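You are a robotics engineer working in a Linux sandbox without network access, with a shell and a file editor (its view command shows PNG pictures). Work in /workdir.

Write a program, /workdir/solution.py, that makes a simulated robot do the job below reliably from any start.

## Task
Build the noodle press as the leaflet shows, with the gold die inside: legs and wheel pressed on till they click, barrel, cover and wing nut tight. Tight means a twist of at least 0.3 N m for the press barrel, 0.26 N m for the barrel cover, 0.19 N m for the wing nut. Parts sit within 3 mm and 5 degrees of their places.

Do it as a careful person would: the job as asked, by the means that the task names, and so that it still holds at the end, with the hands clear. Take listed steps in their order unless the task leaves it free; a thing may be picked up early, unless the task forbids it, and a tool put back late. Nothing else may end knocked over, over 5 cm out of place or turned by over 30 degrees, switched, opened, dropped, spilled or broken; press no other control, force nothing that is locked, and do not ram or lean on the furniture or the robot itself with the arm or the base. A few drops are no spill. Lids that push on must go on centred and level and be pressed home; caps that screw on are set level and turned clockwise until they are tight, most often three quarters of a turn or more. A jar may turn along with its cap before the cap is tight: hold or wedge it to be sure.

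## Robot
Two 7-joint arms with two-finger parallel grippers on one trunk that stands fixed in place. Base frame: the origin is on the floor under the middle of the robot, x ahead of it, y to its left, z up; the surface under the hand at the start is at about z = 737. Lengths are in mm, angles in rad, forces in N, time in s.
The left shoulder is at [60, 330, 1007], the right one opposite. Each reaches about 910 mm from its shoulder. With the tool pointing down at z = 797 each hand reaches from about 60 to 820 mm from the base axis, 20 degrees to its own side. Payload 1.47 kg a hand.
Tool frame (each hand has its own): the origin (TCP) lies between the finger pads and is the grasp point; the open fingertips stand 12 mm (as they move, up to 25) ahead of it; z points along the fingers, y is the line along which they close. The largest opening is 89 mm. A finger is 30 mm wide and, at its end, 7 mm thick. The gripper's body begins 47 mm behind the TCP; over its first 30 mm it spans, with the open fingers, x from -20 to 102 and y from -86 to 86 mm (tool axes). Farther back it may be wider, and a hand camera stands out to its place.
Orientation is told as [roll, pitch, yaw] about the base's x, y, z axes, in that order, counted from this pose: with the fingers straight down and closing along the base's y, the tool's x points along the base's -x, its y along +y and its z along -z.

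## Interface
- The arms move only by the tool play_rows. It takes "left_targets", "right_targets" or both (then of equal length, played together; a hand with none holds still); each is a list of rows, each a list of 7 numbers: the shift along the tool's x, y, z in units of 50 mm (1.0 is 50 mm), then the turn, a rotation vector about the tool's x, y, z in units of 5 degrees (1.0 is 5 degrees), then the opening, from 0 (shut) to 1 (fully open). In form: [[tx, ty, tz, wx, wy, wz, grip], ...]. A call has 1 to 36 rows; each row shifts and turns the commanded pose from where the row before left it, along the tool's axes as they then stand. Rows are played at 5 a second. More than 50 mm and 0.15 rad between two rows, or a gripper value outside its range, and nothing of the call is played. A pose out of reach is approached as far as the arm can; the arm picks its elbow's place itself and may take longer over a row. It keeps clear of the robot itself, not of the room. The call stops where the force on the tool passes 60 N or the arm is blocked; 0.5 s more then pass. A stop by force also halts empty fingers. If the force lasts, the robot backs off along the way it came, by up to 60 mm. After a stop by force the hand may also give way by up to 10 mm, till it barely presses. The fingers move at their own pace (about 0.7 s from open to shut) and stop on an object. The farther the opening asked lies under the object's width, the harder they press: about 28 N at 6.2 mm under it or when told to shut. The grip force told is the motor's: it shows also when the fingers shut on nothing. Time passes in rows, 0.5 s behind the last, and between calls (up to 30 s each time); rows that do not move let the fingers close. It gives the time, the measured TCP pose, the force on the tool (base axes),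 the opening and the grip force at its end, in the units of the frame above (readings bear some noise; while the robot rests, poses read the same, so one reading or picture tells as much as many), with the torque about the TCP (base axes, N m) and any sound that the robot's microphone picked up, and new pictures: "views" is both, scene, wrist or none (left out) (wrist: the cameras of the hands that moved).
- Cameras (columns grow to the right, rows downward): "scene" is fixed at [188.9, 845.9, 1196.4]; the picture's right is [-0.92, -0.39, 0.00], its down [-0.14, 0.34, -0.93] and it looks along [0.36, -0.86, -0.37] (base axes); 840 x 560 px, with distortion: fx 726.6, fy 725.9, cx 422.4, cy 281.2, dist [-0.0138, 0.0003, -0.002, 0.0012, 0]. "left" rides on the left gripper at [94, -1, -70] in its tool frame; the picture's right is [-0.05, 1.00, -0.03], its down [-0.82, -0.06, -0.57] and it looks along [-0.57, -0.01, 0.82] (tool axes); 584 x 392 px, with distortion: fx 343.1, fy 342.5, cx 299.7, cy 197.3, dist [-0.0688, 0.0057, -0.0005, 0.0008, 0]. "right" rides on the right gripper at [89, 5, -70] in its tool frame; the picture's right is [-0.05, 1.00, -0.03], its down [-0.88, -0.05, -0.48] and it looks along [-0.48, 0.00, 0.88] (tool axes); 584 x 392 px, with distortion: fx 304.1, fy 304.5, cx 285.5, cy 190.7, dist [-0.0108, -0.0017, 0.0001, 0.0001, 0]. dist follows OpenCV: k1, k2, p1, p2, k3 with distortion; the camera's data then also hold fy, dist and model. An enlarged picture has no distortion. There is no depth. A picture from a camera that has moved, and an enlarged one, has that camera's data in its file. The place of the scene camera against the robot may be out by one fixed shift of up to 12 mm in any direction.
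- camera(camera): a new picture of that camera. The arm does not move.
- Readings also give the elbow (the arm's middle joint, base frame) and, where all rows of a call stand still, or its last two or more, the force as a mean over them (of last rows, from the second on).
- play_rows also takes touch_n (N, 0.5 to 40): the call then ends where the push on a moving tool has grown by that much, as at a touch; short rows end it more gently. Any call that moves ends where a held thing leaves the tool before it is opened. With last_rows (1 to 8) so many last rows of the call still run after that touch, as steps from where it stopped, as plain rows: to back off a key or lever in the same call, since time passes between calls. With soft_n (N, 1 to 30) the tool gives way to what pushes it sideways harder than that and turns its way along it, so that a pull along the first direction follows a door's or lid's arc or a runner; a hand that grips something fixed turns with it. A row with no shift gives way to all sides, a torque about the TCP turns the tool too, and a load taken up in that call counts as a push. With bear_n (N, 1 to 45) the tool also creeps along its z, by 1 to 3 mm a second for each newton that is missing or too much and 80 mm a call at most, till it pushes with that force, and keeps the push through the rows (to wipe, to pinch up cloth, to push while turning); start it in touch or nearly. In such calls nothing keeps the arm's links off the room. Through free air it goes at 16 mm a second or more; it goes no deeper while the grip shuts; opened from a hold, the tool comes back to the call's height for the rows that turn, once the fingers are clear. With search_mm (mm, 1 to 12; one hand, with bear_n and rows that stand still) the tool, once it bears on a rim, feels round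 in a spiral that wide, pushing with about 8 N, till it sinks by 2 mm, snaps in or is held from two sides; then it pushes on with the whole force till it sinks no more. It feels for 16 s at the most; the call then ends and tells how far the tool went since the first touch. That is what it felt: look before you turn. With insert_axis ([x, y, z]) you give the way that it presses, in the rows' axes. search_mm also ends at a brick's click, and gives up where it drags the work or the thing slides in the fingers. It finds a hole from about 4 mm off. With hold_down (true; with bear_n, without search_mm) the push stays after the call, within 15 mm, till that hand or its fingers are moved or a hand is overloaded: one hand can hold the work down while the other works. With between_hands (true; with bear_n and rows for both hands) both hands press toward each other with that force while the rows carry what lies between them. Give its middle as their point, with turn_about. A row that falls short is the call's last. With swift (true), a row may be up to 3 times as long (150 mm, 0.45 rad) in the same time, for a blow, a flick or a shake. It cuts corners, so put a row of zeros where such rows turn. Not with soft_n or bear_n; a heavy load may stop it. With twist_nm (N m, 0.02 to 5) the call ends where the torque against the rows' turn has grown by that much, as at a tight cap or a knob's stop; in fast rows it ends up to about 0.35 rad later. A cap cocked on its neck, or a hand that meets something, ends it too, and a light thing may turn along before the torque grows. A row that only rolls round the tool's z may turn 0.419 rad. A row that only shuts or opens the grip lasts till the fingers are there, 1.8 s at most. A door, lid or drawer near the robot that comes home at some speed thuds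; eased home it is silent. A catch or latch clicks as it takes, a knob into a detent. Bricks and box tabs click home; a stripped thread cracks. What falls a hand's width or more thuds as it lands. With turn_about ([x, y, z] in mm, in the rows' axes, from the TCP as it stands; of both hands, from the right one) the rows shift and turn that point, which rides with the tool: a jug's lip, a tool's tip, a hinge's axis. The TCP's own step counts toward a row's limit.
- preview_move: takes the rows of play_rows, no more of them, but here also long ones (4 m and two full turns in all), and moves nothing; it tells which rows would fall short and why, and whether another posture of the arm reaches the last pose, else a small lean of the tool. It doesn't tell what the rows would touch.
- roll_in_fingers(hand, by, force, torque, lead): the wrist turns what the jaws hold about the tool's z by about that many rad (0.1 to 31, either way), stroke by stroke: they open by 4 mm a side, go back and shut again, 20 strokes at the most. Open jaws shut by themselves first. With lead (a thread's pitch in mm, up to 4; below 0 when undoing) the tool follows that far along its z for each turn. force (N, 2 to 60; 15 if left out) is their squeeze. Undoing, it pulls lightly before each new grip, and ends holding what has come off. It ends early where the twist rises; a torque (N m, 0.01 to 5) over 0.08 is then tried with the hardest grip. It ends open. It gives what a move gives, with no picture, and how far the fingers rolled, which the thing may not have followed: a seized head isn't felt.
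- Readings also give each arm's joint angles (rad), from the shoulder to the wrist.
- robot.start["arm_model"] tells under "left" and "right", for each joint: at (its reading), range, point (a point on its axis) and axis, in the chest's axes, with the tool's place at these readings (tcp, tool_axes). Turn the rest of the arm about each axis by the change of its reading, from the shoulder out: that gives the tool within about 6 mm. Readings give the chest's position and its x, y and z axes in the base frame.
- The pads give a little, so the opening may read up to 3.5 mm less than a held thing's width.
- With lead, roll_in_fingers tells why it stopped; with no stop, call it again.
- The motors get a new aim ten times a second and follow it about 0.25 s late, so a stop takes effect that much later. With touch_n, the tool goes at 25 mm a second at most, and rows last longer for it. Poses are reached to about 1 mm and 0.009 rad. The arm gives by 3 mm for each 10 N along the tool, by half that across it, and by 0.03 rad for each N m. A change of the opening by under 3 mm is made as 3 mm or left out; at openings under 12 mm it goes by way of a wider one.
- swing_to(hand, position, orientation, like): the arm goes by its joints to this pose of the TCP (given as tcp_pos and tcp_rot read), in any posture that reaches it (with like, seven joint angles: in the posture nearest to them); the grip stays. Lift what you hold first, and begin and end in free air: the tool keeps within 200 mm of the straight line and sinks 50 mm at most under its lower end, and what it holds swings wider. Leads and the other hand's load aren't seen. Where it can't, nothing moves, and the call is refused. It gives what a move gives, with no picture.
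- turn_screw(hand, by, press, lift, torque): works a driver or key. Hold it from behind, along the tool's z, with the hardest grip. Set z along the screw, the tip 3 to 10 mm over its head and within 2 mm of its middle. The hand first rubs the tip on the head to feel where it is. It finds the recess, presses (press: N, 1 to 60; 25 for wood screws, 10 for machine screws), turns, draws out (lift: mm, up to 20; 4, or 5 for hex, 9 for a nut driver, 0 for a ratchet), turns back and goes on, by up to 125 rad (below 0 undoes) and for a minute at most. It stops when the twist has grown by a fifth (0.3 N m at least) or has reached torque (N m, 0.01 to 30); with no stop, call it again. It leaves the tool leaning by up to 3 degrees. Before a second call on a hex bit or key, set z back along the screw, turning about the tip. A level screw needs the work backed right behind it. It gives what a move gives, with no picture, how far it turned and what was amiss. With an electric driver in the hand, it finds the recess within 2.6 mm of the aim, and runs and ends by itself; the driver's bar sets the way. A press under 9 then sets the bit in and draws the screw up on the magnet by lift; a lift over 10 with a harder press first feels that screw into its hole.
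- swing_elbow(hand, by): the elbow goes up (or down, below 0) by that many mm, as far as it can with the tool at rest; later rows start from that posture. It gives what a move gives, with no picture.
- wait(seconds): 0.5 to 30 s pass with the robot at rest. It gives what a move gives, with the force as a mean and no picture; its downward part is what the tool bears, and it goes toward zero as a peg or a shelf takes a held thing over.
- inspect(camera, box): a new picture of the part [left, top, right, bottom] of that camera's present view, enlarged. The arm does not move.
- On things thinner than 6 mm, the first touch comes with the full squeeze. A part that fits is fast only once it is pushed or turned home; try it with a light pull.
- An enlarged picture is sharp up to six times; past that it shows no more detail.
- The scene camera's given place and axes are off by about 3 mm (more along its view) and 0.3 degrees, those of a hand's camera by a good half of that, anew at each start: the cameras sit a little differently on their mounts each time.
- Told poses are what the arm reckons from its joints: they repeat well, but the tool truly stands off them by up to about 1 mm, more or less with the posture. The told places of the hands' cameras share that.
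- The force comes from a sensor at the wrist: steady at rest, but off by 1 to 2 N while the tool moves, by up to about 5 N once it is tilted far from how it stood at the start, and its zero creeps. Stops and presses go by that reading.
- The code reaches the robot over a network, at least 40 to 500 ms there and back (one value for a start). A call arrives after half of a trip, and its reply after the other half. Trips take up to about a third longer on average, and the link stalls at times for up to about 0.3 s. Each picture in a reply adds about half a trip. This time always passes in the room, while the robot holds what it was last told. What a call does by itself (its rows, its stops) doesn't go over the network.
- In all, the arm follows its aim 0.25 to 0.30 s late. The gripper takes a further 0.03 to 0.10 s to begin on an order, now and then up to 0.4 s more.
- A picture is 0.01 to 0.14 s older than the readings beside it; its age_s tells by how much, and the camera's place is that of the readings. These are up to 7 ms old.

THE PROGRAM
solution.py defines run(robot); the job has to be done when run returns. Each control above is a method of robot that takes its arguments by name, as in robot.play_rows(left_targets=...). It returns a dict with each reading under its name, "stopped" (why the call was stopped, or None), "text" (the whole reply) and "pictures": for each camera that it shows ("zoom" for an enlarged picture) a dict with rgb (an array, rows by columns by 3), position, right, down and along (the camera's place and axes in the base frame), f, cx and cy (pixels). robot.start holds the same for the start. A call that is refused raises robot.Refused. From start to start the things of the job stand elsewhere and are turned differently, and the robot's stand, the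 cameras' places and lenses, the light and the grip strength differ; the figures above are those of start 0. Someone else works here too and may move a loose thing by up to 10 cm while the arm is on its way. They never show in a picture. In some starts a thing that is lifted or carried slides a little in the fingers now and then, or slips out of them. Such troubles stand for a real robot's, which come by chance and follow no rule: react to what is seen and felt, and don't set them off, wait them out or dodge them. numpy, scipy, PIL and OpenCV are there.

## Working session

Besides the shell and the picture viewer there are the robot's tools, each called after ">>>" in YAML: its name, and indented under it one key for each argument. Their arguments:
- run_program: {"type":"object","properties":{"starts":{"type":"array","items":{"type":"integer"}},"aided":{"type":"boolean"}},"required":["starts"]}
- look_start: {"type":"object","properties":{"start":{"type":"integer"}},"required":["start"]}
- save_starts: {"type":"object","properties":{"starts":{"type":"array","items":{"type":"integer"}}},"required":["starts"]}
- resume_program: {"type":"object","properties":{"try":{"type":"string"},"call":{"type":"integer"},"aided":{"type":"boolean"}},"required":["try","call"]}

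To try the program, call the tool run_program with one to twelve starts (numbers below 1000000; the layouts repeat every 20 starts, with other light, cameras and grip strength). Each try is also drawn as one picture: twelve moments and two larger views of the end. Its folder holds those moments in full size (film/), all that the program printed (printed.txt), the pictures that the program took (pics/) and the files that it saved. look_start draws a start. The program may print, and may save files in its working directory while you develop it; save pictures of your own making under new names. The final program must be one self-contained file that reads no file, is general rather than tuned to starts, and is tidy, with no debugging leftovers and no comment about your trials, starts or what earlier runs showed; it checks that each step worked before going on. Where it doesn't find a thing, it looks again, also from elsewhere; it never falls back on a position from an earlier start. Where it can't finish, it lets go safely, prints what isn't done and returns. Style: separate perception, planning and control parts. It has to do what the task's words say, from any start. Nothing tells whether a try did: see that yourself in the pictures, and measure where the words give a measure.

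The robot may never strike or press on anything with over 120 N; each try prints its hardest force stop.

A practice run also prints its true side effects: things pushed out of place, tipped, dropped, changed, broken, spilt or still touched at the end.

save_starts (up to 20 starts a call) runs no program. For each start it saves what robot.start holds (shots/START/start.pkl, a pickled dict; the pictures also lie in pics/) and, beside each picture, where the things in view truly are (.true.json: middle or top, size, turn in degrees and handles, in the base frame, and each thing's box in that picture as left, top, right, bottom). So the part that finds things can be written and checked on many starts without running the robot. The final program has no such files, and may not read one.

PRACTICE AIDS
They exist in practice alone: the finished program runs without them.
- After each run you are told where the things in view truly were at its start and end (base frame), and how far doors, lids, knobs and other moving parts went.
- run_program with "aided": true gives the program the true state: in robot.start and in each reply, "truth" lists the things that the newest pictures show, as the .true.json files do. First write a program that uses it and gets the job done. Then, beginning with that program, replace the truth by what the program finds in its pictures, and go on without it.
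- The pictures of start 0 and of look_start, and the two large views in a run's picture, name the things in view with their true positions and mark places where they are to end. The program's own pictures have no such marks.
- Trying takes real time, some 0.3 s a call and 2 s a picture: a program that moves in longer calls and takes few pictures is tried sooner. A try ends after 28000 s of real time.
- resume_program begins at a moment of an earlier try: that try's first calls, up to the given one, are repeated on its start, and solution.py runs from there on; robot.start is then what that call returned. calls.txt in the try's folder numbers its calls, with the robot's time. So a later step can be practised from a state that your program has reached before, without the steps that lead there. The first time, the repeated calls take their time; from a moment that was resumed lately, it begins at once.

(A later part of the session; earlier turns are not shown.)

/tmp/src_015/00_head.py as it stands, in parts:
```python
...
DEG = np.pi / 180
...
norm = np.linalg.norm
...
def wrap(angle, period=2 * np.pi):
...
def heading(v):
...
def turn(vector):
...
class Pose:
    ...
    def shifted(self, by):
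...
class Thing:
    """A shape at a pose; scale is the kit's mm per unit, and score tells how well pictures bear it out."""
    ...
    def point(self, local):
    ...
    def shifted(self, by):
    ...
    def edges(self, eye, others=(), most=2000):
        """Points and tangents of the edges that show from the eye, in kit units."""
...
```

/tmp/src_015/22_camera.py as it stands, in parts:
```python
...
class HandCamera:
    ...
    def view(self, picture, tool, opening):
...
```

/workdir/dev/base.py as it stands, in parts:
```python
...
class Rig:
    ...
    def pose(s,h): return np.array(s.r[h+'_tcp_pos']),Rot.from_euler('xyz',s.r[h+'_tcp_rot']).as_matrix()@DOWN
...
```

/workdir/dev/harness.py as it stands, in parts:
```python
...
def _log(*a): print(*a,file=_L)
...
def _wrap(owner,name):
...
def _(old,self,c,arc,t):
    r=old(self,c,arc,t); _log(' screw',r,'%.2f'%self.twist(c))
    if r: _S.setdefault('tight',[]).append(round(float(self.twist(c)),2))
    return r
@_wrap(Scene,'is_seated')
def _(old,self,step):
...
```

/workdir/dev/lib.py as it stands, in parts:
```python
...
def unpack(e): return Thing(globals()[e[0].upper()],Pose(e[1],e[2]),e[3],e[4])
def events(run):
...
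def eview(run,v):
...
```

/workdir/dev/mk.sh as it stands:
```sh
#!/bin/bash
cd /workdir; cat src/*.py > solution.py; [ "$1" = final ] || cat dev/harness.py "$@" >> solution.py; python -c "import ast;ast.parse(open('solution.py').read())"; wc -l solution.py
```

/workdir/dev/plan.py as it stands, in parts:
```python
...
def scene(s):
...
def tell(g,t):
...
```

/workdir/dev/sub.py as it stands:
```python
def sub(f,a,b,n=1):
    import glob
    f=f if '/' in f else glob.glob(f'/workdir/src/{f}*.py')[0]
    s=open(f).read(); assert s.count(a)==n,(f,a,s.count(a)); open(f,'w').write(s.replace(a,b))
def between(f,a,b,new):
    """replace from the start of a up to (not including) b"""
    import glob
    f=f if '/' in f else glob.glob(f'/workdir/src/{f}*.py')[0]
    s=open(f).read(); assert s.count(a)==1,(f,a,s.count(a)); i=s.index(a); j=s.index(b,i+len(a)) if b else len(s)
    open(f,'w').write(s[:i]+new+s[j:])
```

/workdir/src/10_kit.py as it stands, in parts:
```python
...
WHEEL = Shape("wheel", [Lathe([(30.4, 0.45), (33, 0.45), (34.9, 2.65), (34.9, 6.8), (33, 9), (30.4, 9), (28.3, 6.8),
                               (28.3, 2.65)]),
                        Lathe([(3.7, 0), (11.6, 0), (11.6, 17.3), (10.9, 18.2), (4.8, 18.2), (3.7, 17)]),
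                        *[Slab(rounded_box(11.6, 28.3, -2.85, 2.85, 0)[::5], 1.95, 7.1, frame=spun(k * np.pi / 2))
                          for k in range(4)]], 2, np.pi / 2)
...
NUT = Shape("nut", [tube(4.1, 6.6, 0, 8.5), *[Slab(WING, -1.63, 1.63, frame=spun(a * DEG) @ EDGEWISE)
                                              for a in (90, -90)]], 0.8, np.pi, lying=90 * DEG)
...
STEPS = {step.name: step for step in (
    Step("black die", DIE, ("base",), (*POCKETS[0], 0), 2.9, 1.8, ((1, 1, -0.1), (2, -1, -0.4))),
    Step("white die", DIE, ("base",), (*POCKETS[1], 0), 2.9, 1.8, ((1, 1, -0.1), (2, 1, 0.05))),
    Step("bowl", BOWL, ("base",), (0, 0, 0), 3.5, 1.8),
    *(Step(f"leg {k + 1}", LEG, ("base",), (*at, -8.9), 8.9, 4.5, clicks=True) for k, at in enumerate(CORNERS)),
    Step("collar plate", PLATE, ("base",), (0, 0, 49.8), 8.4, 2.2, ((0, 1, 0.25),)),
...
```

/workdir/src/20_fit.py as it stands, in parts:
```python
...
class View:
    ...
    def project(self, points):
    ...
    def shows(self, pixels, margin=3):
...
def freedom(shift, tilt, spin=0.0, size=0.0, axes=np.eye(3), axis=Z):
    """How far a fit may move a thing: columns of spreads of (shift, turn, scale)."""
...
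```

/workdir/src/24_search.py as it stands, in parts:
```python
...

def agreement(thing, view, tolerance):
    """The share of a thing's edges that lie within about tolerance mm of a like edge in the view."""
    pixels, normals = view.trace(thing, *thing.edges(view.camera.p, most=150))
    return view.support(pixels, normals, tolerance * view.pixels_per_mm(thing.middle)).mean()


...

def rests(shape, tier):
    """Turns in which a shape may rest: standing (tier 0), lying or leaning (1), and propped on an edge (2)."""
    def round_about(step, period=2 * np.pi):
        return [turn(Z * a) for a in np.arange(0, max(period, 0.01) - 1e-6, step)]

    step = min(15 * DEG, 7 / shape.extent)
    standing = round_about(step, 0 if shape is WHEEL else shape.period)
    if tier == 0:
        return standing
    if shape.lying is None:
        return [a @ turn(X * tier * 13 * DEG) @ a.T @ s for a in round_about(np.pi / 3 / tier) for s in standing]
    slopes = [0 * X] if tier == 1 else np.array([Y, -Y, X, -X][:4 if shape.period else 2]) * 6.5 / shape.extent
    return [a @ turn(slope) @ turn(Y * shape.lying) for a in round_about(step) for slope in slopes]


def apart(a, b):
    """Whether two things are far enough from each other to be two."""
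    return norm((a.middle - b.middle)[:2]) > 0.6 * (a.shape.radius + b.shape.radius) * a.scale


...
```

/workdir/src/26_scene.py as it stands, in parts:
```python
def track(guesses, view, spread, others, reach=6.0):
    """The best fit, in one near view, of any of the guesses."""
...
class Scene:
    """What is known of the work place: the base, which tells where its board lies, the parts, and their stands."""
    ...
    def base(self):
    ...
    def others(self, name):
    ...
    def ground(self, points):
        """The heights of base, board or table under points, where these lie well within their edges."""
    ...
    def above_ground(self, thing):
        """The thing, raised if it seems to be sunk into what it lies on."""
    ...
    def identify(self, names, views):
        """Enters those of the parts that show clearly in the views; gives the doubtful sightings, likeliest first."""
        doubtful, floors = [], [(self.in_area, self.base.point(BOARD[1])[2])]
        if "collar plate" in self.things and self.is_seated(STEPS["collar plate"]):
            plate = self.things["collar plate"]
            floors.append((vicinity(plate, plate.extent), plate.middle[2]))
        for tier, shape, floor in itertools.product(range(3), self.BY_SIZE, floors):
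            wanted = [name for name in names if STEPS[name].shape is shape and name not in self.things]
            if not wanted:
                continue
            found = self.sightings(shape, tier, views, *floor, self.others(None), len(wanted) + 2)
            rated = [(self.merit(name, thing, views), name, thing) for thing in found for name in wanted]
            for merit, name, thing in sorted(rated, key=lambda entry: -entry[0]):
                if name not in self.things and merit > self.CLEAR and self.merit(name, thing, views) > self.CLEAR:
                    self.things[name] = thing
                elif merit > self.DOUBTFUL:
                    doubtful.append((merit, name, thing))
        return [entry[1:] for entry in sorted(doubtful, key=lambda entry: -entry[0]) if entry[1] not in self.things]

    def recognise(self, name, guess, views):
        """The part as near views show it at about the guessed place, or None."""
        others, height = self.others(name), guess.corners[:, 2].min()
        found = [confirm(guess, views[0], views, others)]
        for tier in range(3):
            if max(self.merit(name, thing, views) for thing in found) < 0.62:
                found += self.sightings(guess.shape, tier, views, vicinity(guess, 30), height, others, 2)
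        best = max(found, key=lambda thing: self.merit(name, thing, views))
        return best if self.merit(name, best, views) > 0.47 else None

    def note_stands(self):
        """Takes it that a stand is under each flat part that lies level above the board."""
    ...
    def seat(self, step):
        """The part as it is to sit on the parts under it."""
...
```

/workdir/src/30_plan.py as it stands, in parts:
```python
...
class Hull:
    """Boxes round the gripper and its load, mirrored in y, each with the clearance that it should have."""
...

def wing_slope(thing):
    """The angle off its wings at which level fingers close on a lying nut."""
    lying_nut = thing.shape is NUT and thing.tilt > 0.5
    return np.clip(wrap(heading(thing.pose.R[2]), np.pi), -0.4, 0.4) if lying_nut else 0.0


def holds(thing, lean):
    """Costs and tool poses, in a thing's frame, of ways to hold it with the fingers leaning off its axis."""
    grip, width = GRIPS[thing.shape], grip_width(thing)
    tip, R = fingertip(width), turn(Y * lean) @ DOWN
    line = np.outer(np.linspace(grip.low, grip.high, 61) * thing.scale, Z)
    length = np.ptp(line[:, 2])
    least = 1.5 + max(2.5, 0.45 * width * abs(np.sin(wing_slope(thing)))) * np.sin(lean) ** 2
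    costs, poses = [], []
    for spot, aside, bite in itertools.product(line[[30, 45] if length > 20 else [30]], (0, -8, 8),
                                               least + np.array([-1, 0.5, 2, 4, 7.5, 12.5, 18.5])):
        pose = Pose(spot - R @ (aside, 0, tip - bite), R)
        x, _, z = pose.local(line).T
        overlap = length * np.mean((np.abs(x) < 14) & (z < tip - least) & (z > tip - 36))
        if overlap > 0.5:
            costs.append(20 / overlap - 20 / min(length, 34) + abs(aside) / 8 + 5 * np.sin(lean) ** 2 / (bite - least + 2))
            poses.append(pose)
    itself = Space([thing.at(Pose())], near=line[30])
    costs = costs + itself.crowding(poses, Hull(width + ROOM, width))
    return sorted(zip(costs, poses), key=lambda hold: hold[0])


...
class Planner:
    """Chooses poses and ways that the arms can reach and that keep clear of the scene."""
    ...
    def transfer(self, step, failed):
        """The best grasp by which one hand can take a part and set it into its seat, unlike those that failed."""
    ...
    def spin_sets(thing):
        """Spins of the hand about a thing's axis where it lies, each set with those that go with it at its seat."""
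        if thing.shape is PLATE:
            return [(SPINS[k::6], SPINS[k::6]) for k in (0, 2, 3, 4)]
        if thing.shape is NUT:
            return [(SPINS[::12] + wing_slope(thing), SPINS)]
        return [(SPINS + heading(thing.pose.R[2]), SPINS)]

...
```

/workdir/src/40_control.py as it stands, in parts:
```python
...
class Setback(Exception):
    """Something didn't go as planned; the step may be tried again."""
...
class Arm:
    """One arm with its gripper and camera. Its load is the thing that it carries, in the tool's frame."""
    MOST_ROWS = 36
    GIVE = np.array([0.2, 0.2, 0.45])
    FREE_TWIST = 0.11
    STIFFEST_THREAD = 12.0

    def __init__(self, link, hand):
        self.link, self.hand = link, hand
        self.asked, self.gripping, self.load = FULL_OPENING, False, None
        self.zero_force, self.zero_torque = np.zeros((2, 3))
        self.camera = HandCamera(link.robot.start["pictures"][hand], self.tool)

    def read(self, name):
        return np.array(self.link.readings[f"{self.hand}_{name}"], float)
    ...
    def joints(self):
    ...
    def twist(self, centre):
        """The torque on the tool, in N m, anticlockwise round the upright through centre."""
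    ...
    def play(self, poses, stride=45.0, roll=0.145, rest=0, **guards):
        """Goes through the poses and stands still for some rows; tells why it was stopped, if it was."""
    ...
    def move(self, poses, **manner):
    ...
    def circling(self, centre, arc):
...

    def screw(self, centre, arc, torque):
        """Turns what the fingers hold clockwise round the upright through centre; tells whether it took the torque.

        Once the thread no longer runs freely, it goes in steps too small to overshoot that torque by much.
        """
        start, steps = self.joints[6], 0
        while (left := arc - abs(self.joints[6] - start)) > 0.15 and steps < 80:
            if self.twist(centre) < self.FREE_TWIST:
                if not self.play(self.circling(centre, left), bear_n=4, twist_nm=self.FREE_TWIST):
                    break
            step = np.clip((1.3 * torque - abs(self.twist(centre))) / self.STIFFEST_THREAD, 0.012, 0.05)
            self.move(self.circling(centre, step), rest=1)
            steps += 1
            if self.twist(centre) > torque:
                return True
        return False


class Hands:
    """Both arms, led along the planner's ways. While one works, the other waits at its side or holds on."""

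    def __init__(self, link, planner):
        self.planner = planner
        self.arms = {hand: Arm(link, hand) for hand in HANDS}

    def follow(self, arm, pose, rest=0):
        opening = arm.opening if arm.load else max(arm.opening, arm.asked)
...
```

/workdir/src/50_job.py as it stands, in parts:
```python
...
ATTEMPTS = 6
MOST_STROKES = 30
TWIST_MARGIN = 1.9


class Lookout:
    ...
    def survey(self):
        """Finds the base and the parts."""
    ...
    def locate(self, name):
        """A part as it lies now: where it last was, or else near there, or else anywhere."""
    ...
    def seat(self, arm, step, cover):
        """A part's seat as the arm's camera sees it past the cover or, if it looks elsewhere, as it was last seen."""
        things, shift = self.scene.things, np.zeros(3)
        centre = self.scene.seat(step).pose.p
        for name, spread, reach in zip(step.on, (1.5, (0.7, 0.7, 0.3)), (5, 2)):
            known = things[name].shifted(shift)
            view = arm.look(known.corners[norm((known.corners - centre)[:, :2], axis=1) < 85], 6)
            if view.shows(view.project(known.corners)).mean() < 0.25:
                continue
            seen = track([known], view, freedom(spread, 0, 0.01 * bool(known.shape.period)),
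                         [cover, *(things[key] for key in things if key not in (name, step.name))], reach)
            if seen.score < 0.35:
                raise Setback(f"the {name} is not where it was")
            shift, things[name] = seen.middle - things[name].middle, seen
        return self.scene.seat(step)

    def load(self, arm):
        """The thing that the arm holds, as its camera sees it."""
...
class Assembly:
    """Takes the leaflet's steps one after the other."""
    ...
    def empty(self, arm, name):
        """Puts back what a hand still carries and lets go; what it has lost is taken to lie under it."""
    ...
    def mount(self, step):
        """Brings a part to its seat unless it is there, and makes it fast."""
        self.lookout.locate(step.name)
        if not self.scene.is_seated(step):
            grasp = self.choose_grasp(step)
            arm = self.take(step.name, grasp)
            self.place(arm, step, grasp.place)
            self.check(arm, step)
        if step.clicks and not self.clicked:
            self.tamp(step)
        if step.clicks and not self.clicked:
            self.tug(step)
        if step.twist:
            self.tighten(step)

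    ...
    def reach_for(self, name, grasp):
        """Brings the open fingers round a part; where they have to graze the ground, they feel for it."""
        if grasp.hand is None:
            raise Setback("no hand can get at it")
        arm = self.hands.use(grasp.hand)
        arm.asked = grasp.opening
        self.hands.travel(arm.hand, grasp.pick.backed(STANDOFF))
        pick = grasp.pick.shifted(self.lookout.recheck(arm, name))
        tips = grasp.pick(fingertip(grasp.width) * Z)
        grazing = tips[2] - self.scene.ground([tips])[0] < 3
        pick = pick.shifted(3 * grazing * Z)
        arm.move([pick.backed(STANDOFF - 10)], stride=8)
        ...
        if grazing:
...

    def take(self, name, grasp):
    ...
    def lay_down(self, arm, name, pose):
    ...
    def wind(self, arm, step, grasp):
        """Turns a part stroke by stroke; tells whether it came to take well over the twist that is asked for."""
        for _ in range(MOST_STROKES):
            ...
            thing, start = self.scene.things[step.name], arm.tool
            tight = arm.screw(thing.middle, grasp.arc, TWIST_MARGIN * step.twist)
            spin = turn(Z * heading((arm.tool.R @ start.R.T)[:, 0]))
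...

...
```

```bash
cd /workdir && cat > dev/a.py <<'E'
from sub import *
between('24','def rests(','def apart(','''def rests(shape, tier):
    """Turns in which a shape may rest: standing (tier 0), lying or leaning (1), propped on an edge (2), anyhow (3)."""
    def round_about(step, period=2 * np.pi):
        return [turn(Z * a) for a in np.arange(0, max(period, 0.01) - 1e-6, step)]

    step = min(15 * DEG, 7 / shape.extent)
    standing = round_about(step, 0 if shape is WHEEL else shape.period)
    if tier == 0:
        return standing
    if tier == 3:
        return [a @ turn(Y * tilt) @ s for tilt in np.arange(36, 181 if shape.lying else 90, 24) * DEG
                for a in round_about(24 * DEG) for s in round_about(30 * DEG, shape.period)]
    if shape.lying is None:
        return [a @ turn(X * tier * 13 * DEG) @ a.T @ s for a in round_about(np.pi / 3 / tier) for s in standing]
    slopes = [0 * X] if tier == 1 else np.array([Y, -Y, X, -X][:4 if shape.period else 2]) * 6.5 / shape.extent
    return [a @ turn(slope) @ turn(Y * shape.lying) for a in round_about(step) for slope in slopes]


''')
sub('26','itertools.product(range(3), self.BY_SIZE','itertools.product(range(4), self.BY_SIZE')
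sub('26','        for tier in range(3):','        for tier in range(4):')
sub('24','''def agreement(''','''def exposure(thing, view, others):
    """The share of a thing's edges that the view shows past the other things and the fingers."""
    shown = thing.edges(view.camera.p, [*others, *view.fingers], 400)[0]
    return view.shows(view.project(thing.point(shown))).sum() / len(thing.edges(view.camera.p, most=400)[0])


def agreement(''')
between('50','            if view.shows(view.project(known.corners))','            shift, things[name] =','''            others = [cover, *(things[key] for key in things if key not in (name, step.name))]
            seen = track([known], view, freedom(spread, 0, 0.01 * bool(known.shape.period)), others, reach)
            if seen.score < 0.35 and exposure(known, view, others) < 0.15:
                continue
            if seen.score < 0.35:
                raise Setback(f"the {name} is not where it was")
''')
sub('50','or, if it looks elsewhere, as it was last seen','or, if it is hidden, as it was last seen')
between('30','def wing_slope','def holds','''def wing_slope(nut):
    """How far a lying nut is rolled about its axis, as it rests on its hub and one wing."""
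    slope = wrap(heading(nut.pose.R[2]), np.pi)
    return slope if nut.tilt > 1 and abs(slope) < 0.7 else 0.0


''')
sub('30','    least = 1.5 + max(2.5, 0.45 * width * abs(np.sin(wing_slope(thing)))) * np.sin(lean) ** 2\n','''    across = np.sin(lean) ** 2
    least = 1.5 + 2.5 * across * (thing.shape is not NUT)
''')
sub('30','''            costs.append(20 / overlap - 20 / min(length, 34) + abs(aside) / 8 + 5 * np.sin(lean) ** 2 / (bite - least + 2))
''','''            shallow = across * max(0.0, 6 + 0.2 * width - bite)
            costs.append(20 / overlap - 20 / min(length, 34) + abs(aside) / 8 + norm(spot - line[30]) / 25 + shallow / 4)
''')
sub('30','SPINS[::12] + wing_slope(thing)','SPINS[::12] + wing_slope(thing) / 2')
between('50','        tips = grasp.pick(','        pick = pick.shifted(3','''        tips = grasp.pick(Hull(grasp.opening, grasp.width).points[0])
        grazing = (tips[:, 2] - self.scene.ground(tips)).min() < 3
''')
between('40','    def screw(self','class Hands:','''    def screw(self, centre, arc, torque):
        """Turns what the fingers hold clockwise round the upright through centre; tells whether it came tight.

        Once the thread no longer runs freely, it goes in small steps. It is tight at its hard stop, where the twist
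        rises well over the torque that is asked for or, having passed that, falls again as the pads slip.
        """
        start, peak = self.joints[6], 0.0
        for _ in range(100):
            left = arc - abs(self.joints[6] - start)
            if left < 0.15:
                break
            if self.twist(centre) < self.FREE_TWIST:
                if not self.play(self.circling(centre, left), bear_n=4, twist_nm=self.FREE_TWIST):
                    break
            self.move(self.circling(centre, 0.12 * torque), rest=1)
            peak = max(peak, self.twist(centre))
            if peak > 1.9 * torque or peak > max(1.15 * torque, 2 * self.twist(centre)):
                return True
        return False


''')
sub('40','    STIFFEST_THREAD = 12.0\n','')
sub('50','TWIST_MARGIN = 1.9\n','')
sub('50','TWIST_MARGIN * step.twist','step.twist')
sub('50','"""Turns a part stroke by stroke; tells whether it came to take well over the twist that is asked for."""','"""Turns a part stroke by stroke; tells whether it came tight."""')
sub('50','MOST_STROKES = 30','MOST_STROKES = 24')
sub('/workdir/dev/harness.py',"""    r=old(self,c,arc,t); _log(' screw',r,'%.2f'%self.twist(c))
    if r: _S.setdefault('tight',[]).append(round(float(self.twist(c)),2))
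    return r
""","""    _S['peak']=0; r=old(self,c,arc,t); _log(' screw',r,'%.2f'%_S['peak'])
    if r: _S.setdefault('tight',[]).append(round(float(_S['peak']),2))
    return r
@_wrap(Arm,'twist')
def _(old,self,c): r=old(self,c); _S['peak']=max(_S.get('peak',0),r); return r
""")
E
cd dev; python a.py; cd ..; cat > dev/ex1.py <<'E'
_seat=Scene.seat
Scene.seat=lambda self,step: Thing(NUT,self.base.pose.shifted(200*Z),self.base.scale) if step.shape is NUT else _seat(self,step)
_ws=wing_slope
def _build(self):
    global wing_slope
    self.lookout.survey(); st=STEPS['wing nut']; n=_S['step']=st.name
    def relay():
        r=self.planner.relay(n,[]); self.lay_down(self.take(n,r),n,r.place); self.lookout.locate(n); print('relay c%.0f w%.0f'%(r.cost,r.width),end='; ')
    for k,share in enumerate((.5,.25,1,.5,.75,.25,.5,0,1,.5)):
        wing_slope=lambda t:2*share*_ws(t); _log('== trial',k)
        try:
            self.lookout.locate(n)
            if k==0 or abs(self.scene.things[n].tilt/DEG-90)>10: print('t%.0f'%(self.scene.things[n].tilt/DEG),end=' '); relay()
            g=self.planner.transfer(st,[]); print('s',share,'roll %.0f c%.0f'%(_ws(self.scene.things[n])/DEG,g.cost),end=' ')
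            arm=self.take(n,g); h=self.lookout.load(arm); print('w',arm.opening,'%.2f'%h.score,'skew %.0f'%(np.arcsin(arm.load.pose.R[1,0])/DEG),end=' | ')
            self.lay_down(arm,n,self.taken_at)
        except Setback as e:
            print('FAIL',str(e)[:22],end=' | ')
            for arm in self.hands.arms.values(): self.empty(arm,n)
Assembly.build=_build
E
dev/mk.sh dev/ex1.py; export OMP_NUM_THREADS=1 OPENBLAS_NUM_THREADS=1; cat > dev/b.py <<'E'
from plan import *
for s in (2,4,6,7,8,9,10,12,13,14,15,16,19):
    sc=scene(s); sc.note_stands(); P=Planner(pickle.load(open(f'shots/{s}/start.pkl','rb'))); P.scene=sc; out=[]
    for n,st in STEPS.items():
        sc.things[n]=t=sc.above_ground(sc.things[n])
        if t.tilt>1: out.append(n+' '+tell(P.transfer(st,[]),t))
        sc.things[n]=sc.seat(st).shifted(-st.travel*Z)
    print(s,'roll %.0f'%(wing_slope(t)/DEG),out)
run='016_start50'; e=[e for e in events(run) if e['kind']=='recognise' and e['views'][0]['id']==1409][0]
sc=Scene(None); sc.things={k:unpack(t) for k,t in e['scene'].items()}; t0=time.time(); t=sc.recognise('wing nut',unpack(e['guess']),[eview(run,v) for v in e['views']]); print(time.time()-t0,t.score,t.tilt/DEG,t.middle)
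sc.things['wing nut']=t; P=Planner(pickle.load(open(f'shots/10/start.pkl','rb'))); P.scene=sc; print(tell(P.transfer(st,[]),t)); g=P.relay('wing nut',[]); print(g.cost,g.width)
E
python dev/b.py
```

```text
2103 solution.py
2 roll 1 ['wing nut l11 L90 x0 b3']
4 roll 0 ['barrel r13 L90 x-0 b8', 'wing nut l15 L90 x8 b2']
6 roll 17 ['wing nut r13 L90 x-0 b2']
7 roll 1 ['wing nut r11 L90 x-0 b6']
8 roll -1 ['wing nut r10 L90 x0 b2']
9 roll 1 ['wing nut l10 L90 x-0 b3']
10 roll 0 ['wing nut l12 L90 x0 b3']
12 roll -0 ['barrel r12 L90 x0 b12', 'wing nut l12 L90 x0 b2']
13 roll -0 ['barrel r11 L80 x0 b11', 'wing nut l9 L60 x-0 b4']
14 roll 1 ['barrel r9 L90 x-0 b16', 'wing nut r11 L70 x8 b4']
15 roll -2 ['wing nut l13 L70 x0 b2']
16 roll -2 ['barrel r9 L90 x-0 b17', 'wing nut l11 L90 x0 b3']
19 roll 2 ['barrel r19 L100 x-0 b6', 'wing nut l10 L90 x-0 b4']
3.88419508934021 0.7878184788282252 31.901654641100933 [489.1  -53.79 746.98]
r29 L-16 x8 b1
5.482443929184857 9.3093535326751
```

```bash
cd /workdir && export OMP_NUM_THREADS=1 OPENBLAS_NUM_THREADS=1; cat > dev/b.py <<'E'
from plan import *
for run in ('015_start22','015_start27','015_start29','016_start45','016_start50'):
    print(run,[(e['kind'][0],round(wing_slope(unpack(e['thing']))/DEG),round(e['thing'][4],2)) for e in events(run) if e.get('thing') and e['thing'][0]=='nut' and unpack(e['thing']).tilt>1])
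for s in (4,19):
    sc=scene(s); sc.note_stands(); b=sc.things['barrel']; print(s,sorted((round(cKDTree(t.corners).query(b.corners)[0].min()),t.shape.name) for t in sc.others('barrel')+sc.stands)[:4])
E
python dev/b.py
```

```text
015_start22 [('r', -17, 0.83), ('t', -17, 0.81)]
015_start27 [('r', 18, 0.81), ('t', 17, 0.86), ('r', 10, 0.64), ('t', 11, 0.64), ('r', 1, 0.81)]
015_start29 [('r', -18, 0.79), ('t', -18, 0.82), ('r', -17, 0.83), ('t', -17, 0.82)]
016_start45 [('r', -18, 0.8), ('t', -17, 0.85), ('r', -17, 0.83), ('t', -17, 0.84), ('r', -18, 0.77), ('t', -17, 0.85)]
016_start50 [('r', -17, 0.81), ('t', -17, 0.82)]
4 [(21, 'base'), (42, 'leg'), (98, 'leg'), (100, 'plate')]
19 [(22, 'base'), (24, 'piston'), (79, 'washer'), (82, 'stand')]
```

>>> run_program:
  starts: [50,27,52,44]
  aided: true

```text
start 50: the program ran to its end; ended at 413 s after 219 calls; force stops 1, the hardest at 60 N; side effects: none; picture: runs/017_start50/film.png
truly, at the start (base frame, mm): catch bowl middle [751.0, 284.0, 763.0], turned -5.0 degrees; collar plate middle [717.0, 133.0, 767.0], turned -76.0 degrees; gold noodle die middle [562.0, -282.0, 759.0], turned -87.0 degrees; sealing ring middle [621.0, 273.0, 757.0], turned -87.0 degrees; press piston middle [720.0, -318.0, 809.0], turned -4.0 degrees; washer middle [651.0, -302.0, 754.0], turned 113.0 degrees; white noodle die middle [558.0, -208.0, 759.0], turned -87.0 degrees; black noodle die middle [566.0, -355.0, 759.0], turned -87.0 degrees; press leg middle [536.0, 200.0, 788.0], turned 41.0 degrees; press leg middle [539.0, 150.0, 788.0], turned -87.0 degrees; press leg middle [541.0, 101.0, 788.0], turned -16.0 degrees; press leg middle [544.0, 52.0, 788.0], turned -87.0 degrees; press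 barrel middle [726.0, -248.0, 788.0], turned 120.0 degrees; barrel cover middle [787.0, -397.0, 758.0], turned -115.0 degrees; hand wheel middle [634.0, -407.0, 756.0], turned 50.0 degrees; wing nut middle [517.0, -49.0, 753.0], turned 98.0 degrees
truly, at the end (base frame, mm): catch bowl middle [751.0, 284.0, 763.0], turned -5.0 degrees; collar plate middle [717.0, 133.0, 767.0], turned -76.0 degrees; gold noodle die middle [562.0, -282.0, 759.0], turned -87.0 degrees; sealing ring middle [621.0, 273.0, 757.0], turned -87.0 degrees; press piston middle [720.0, -318.0, 809.0], turned -4.0 degrees; washer middle [651.0, -302.0, 754.0], turned 113.0 degrees; white noodle die middle [558.0, -208.0, 759.0], turned -87.0 degrees; black noodle die middle [566.0, -356.0, 759.0], turned -87.0 degrees; press leg middle [536.0, 199.0, 788.0], turned 41.0 degrees; press leg middle [539.0, 150.0, 788.0], turned -87.0 degrees; press leg middle [541.0, 101.0, 788.0], turned -16.0 degrees; press leg middle [544.0, 52.0, 788.0], turned -87.0 degrees; press barrel middle [726.0, -248.0, 788.0], turned 120.0 degrees; barrel cover middle [787.0, -397.0, 758.0], turned -115.0 degrees; hand wheel middle [634.0, -407.0, 756.0], turned 50.0 degrees; wing nut middle [583.0, -89.0, 752.0], turned -179.0 degrees
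t91 relay c6 w30; s 0.5 roll -18 c13 FAIL the fingers missed it | t118 FAIL the fingers missed it | t118 relay c6 w36; s 1 roll 1 c15 w 37.2 0.78 skew -1 | t119 FAIL it slipped out of the  | s 0.75 roll 16 c10 FAIL the fingers missed it | s 0.25 roll 17 c26 w 37.6 0.84 skew 4 | FAIL it slipped out of the  | t114 FAIL the fingers missed it | s 0 roll 17 c30 FAIL no hand can get at it | s 1 roll 17 c10 FAIL the fingers missed it | s 0.5 roll 17 c14 FAIL it slipped out of the  | clock 412.8 real 479 calls 219 tight None ['relay wing nut', 'wing nut@87: the fingers missed it', 'relay wing nut', 'wing nut@99: the fingers missed it', 'relay wing nut', 'relay wing nut', 'wing nut@144: it slipped out of the fingers', 'wing nut@160: the fingers missed it', 'wing nut@174: it slipped out of the fingers', 'relay wing nut', 'wing nut@187: the fingers missed it', 'wing nut@191: no hand can get at it']

start 27: the program ran to its end; ended at 538 s after 260 calls; force stops 0; side effects: none; picture: runs/017_start27/film.png
truly, at the start (base frame, mm): catch bowl middle [572.0, 352.0, 767.0], turned 168.0 degrees; collar plate middle [526.0, 208.0, 771.0], turned 102.0 degrees; gold noodle die middle [427.0, -216.0, 763.0], turned -83.0 degrees; sealing ring middle [451.0, 339.0, 761.0], turned -83.0 degrees; press piston middle [647.0, -238.0, 813.0], turned -72.0 degrees; washer middle [518.0, -230.0, 758.0], turned 98.0 degrees; white noodle die middle [419.0, -143.0, 763.0], turned -83.0 degrees; black noodle die middle [436.0, -289.0, 763.0], turned -83.0 degrees; press leg middle [371.0, 260.0, 792.0], turned 52.0 degrees; press leg middle [377.0, 212.0, 792.0], turned -45.0 degrees; press leg middle [353.0, 164.0, 789.0], turned 115.0 degrees; press leg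 middle [364.0, 114.0, 789.0], turned -119.0 degrees; press barrel middle [624.0, -177.0, 792.0], turned -15.0 degrees; barrel cover middle [640.0, -345.0, 762.0], turned -114.0 degrees; hand wheel middle [511.0, -316.0, 760.0], turned -9.0 degrees; wing nut middle [391.0, 35.0, 757.0], turned -80.0 degrees
truly, at the end (base frame, mm): catch bowl middle [572.0, 352.0, 767.0], turned 168.0 degrees; collar plate middle [526.0, 208.0, 771.0], turned 102.0 degrees; gold noodle die middle [427.0, -216.0, 763.0], turned -83.0 degrees; sealing ring middle [451.0, 339.0, 761.0], turned -83.0 degrees; press piston middle [647.0, -238.0, 813.0], turned -72.0 degrees; washer middle [518.0, -230.0, 758.0], turned 98.0 degrees; white noodle die middle [419.0, -143.0, 763.0], turned -83.0 degrees; press leg middle [371.0, 260.0, 792.0], turned 52.0 degrees; press leg middle [377.0, 212.0, 792.0], turned -45.0 degrees; press leg middle [353.0, 164.0, 789.0], turned 115.0 degrees; press leg middle [364.0, 114.0, 789.0], turned -119.0 degrees; press barrel middle [625.0, -177.0, 792.0], turned -15.0 degrees; barrel cover middle [640.0, -345.0, 762.0], turned -114.0 degrees; hand wheel middle [511.0, -316.0, 760.0], turned -9.0 degrees; wing nut middle [397.0, -38.0, 756.0], turned -72.0 degrees; bamboo parts board middle [505.0, 5.0, 751.0], turned -83.0 degrees
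t90 relay c7 w20; s 0.5 roll 18 c13 w 37.3 0.83 skew 7 | s 0.25 roll 17 c28 FAIL the fingers missed it | t118 relay c5 w15; s 1 roll -4 c10 FAIL the fingers missed it | t119 relay c5 w15; s 0.5 roll 5 c11 FAIL the fingers missed it | s 0.75 roll 9 c10 FAIL the fingers missed it | s 0.25 roll 17 c27 FAIL the fingers missed it | t118 relay c5 w15; s 0.5 roll -17 c16 w 37.3 0.81 skew -7 | s 0 roll -18 c30 FAIL no hand can get at it | s 1 roll -18 c10 FAIL the fingers missed it | s 0.5 roll -17 c15 FAIL the fingers missed it | clock 537.8 real 602 calls 260 tight None ['relay wing nut', 'wing nut@106: the fingers missed it', 'relay wing nut', 'wing nut@137: the fingers missed it', 'relay wing nut', 'wing nut@168: the fingers missed it', 'wing nut@182: the fingers missed it', 'wing nut@196: the fingers missed it', 'relay wing nut', 'wing nut@235: no hand can get at it', 'wing nut@247: the fingers missed it', 'wing nut@260: the fingers missed it']

start 52: the program ran to its end; ended at 583 s after 284 calls; force stops 0; side effects: none; picture: runs/017_start52/film.png
truly, at the start (base frame, mm): catch bowl middle [683.0, 196.0, 777.0], turned -164.0 degrees; collar plate middle [619.0, 51.0, 781.0], turned 121.0 degrees; gold noodle die middle [468.0, -356.0, 773.0], turned -87.0 degrees; sealing ring middle [528.0, 199.0, 771.0], turned -87.0 degrees; press piston middle [718.0, -388.0, 823.0], turned -90.0 degrees; washer middle [558.0, -376.0, 769.0], turned -98.0 degrees; white noodle die middle [464.0, -283.0, 773.0], turned -87.0 degrees; black noodle die middle [472.0, -430.0, 773.0], turned -87.0 degrees; press leg middle [443.0, 125.0, 802.0], turned 131.0 degrees; press leg middle [445.0, 76.0, 802.0], turned -87.0 degrees; press leg middle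 [448.0, 27.0, 802.0], turned 13.0 degrees; press leg middle [450.0, -22.0, 802.0], turned 65.0 degrees; press barrel middle [671.0, -303.0, 789.0], turned 174.0 degrees; barrel cover middle [706.0, -473.0, 772.0], turned 7.0 degrees; hand wheel middle [540.0, -477.0, 770.0], turned -79.0 degrees; wing nut middle [421.0, -197.0, 767.0], turned 97.0 degrees
truly, at the end (base frame, mm): catch bowl middle [683.0, 196.0, 777.0], turned -164.0 degrees; collar plate middle [619.0, 51.0, 781.0], turned 121.0 degrees; gold noodle die middle [468.0, -356.0, 773.0], turned -87.0 degrees; sealing ring middle [527.0, 199.0, 771.0], turned -87.0 degrees; press piston middle [718.0, -388.0, 823.0], turned -90.0 degrees; washer middle [558.0, -376.0, 769.0], turned -98.0 degrees; black noodle die middle [472.0, -430.0, 773.0], turned -87.0 degrees; press leg middle [443.0, 125.0, 802.0], turned 131.0 degrees; press leg middle [445.0, 76.0, 802.0], turned -87.0 degrees; press leg middle [448.0, 27.0, 802.0], turned 13.0 degrees; press leg middle [450.0, -22.0, 802.0], turned 65.0 degrees; press barrel middle [672.0, -289.0, 789.0], turned 100.0 degrees; barrel cover middle [706.0, -473.0, 772.0], turned 7.0 degrees; hand wheel middle [540.0, -477.0, 770.0], turned -79.0 degrees; wing nut middle [452.0, -182.0, 767.0], turned 33.0 degrees; bamboo parts board middle [560.0, -140.0, 761.0], turned -87.0 degrees
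t91 relay c6 w30; s 0.5 roll -17 c13 w 37.2 0.83 skew -7 | s 0.25 roll -17 c29 w 37.2 0.84 skew -3 | s 1 roll -17 c10 FAIL the fingers missed it | t118 relay c10 w36; s 0.5 roll -3 c14 w 37.2 0.80 skew 2 | t118 relay c10 w15; s 0.75 roll -17 c11 FAIL the fingers missed it | s 0.25 roll -17 c24 FAIL the fingers missed it | t118 relay c7 w15; s 0.5 roll -17 c13 w 37.2 0.82 skew -7 | s 0 roll -17 c30 FAIL no hand can get at it | s 1 roll -17 c10 FAIL the fingers missed it | t118 relay c8 w15; s 0.5 roll -17 c13 w 37.2 0.83 skew -7 | clock 582.6 real 692 calls 284 tight None ['relay wing nut', 'wing nut@123: the fingers missed it', 'relay wing nut', 'relay wing nut', 'wing nut@187: the fingers missed it', 'wing nut@202: the fingers missed it', 'relay wing nut', 'wing nut@239: no hand can get at it', 'wing nut@251: the fingers missed it', 'relay wing nut']

start 44: the simulator could not run this start; take another
```

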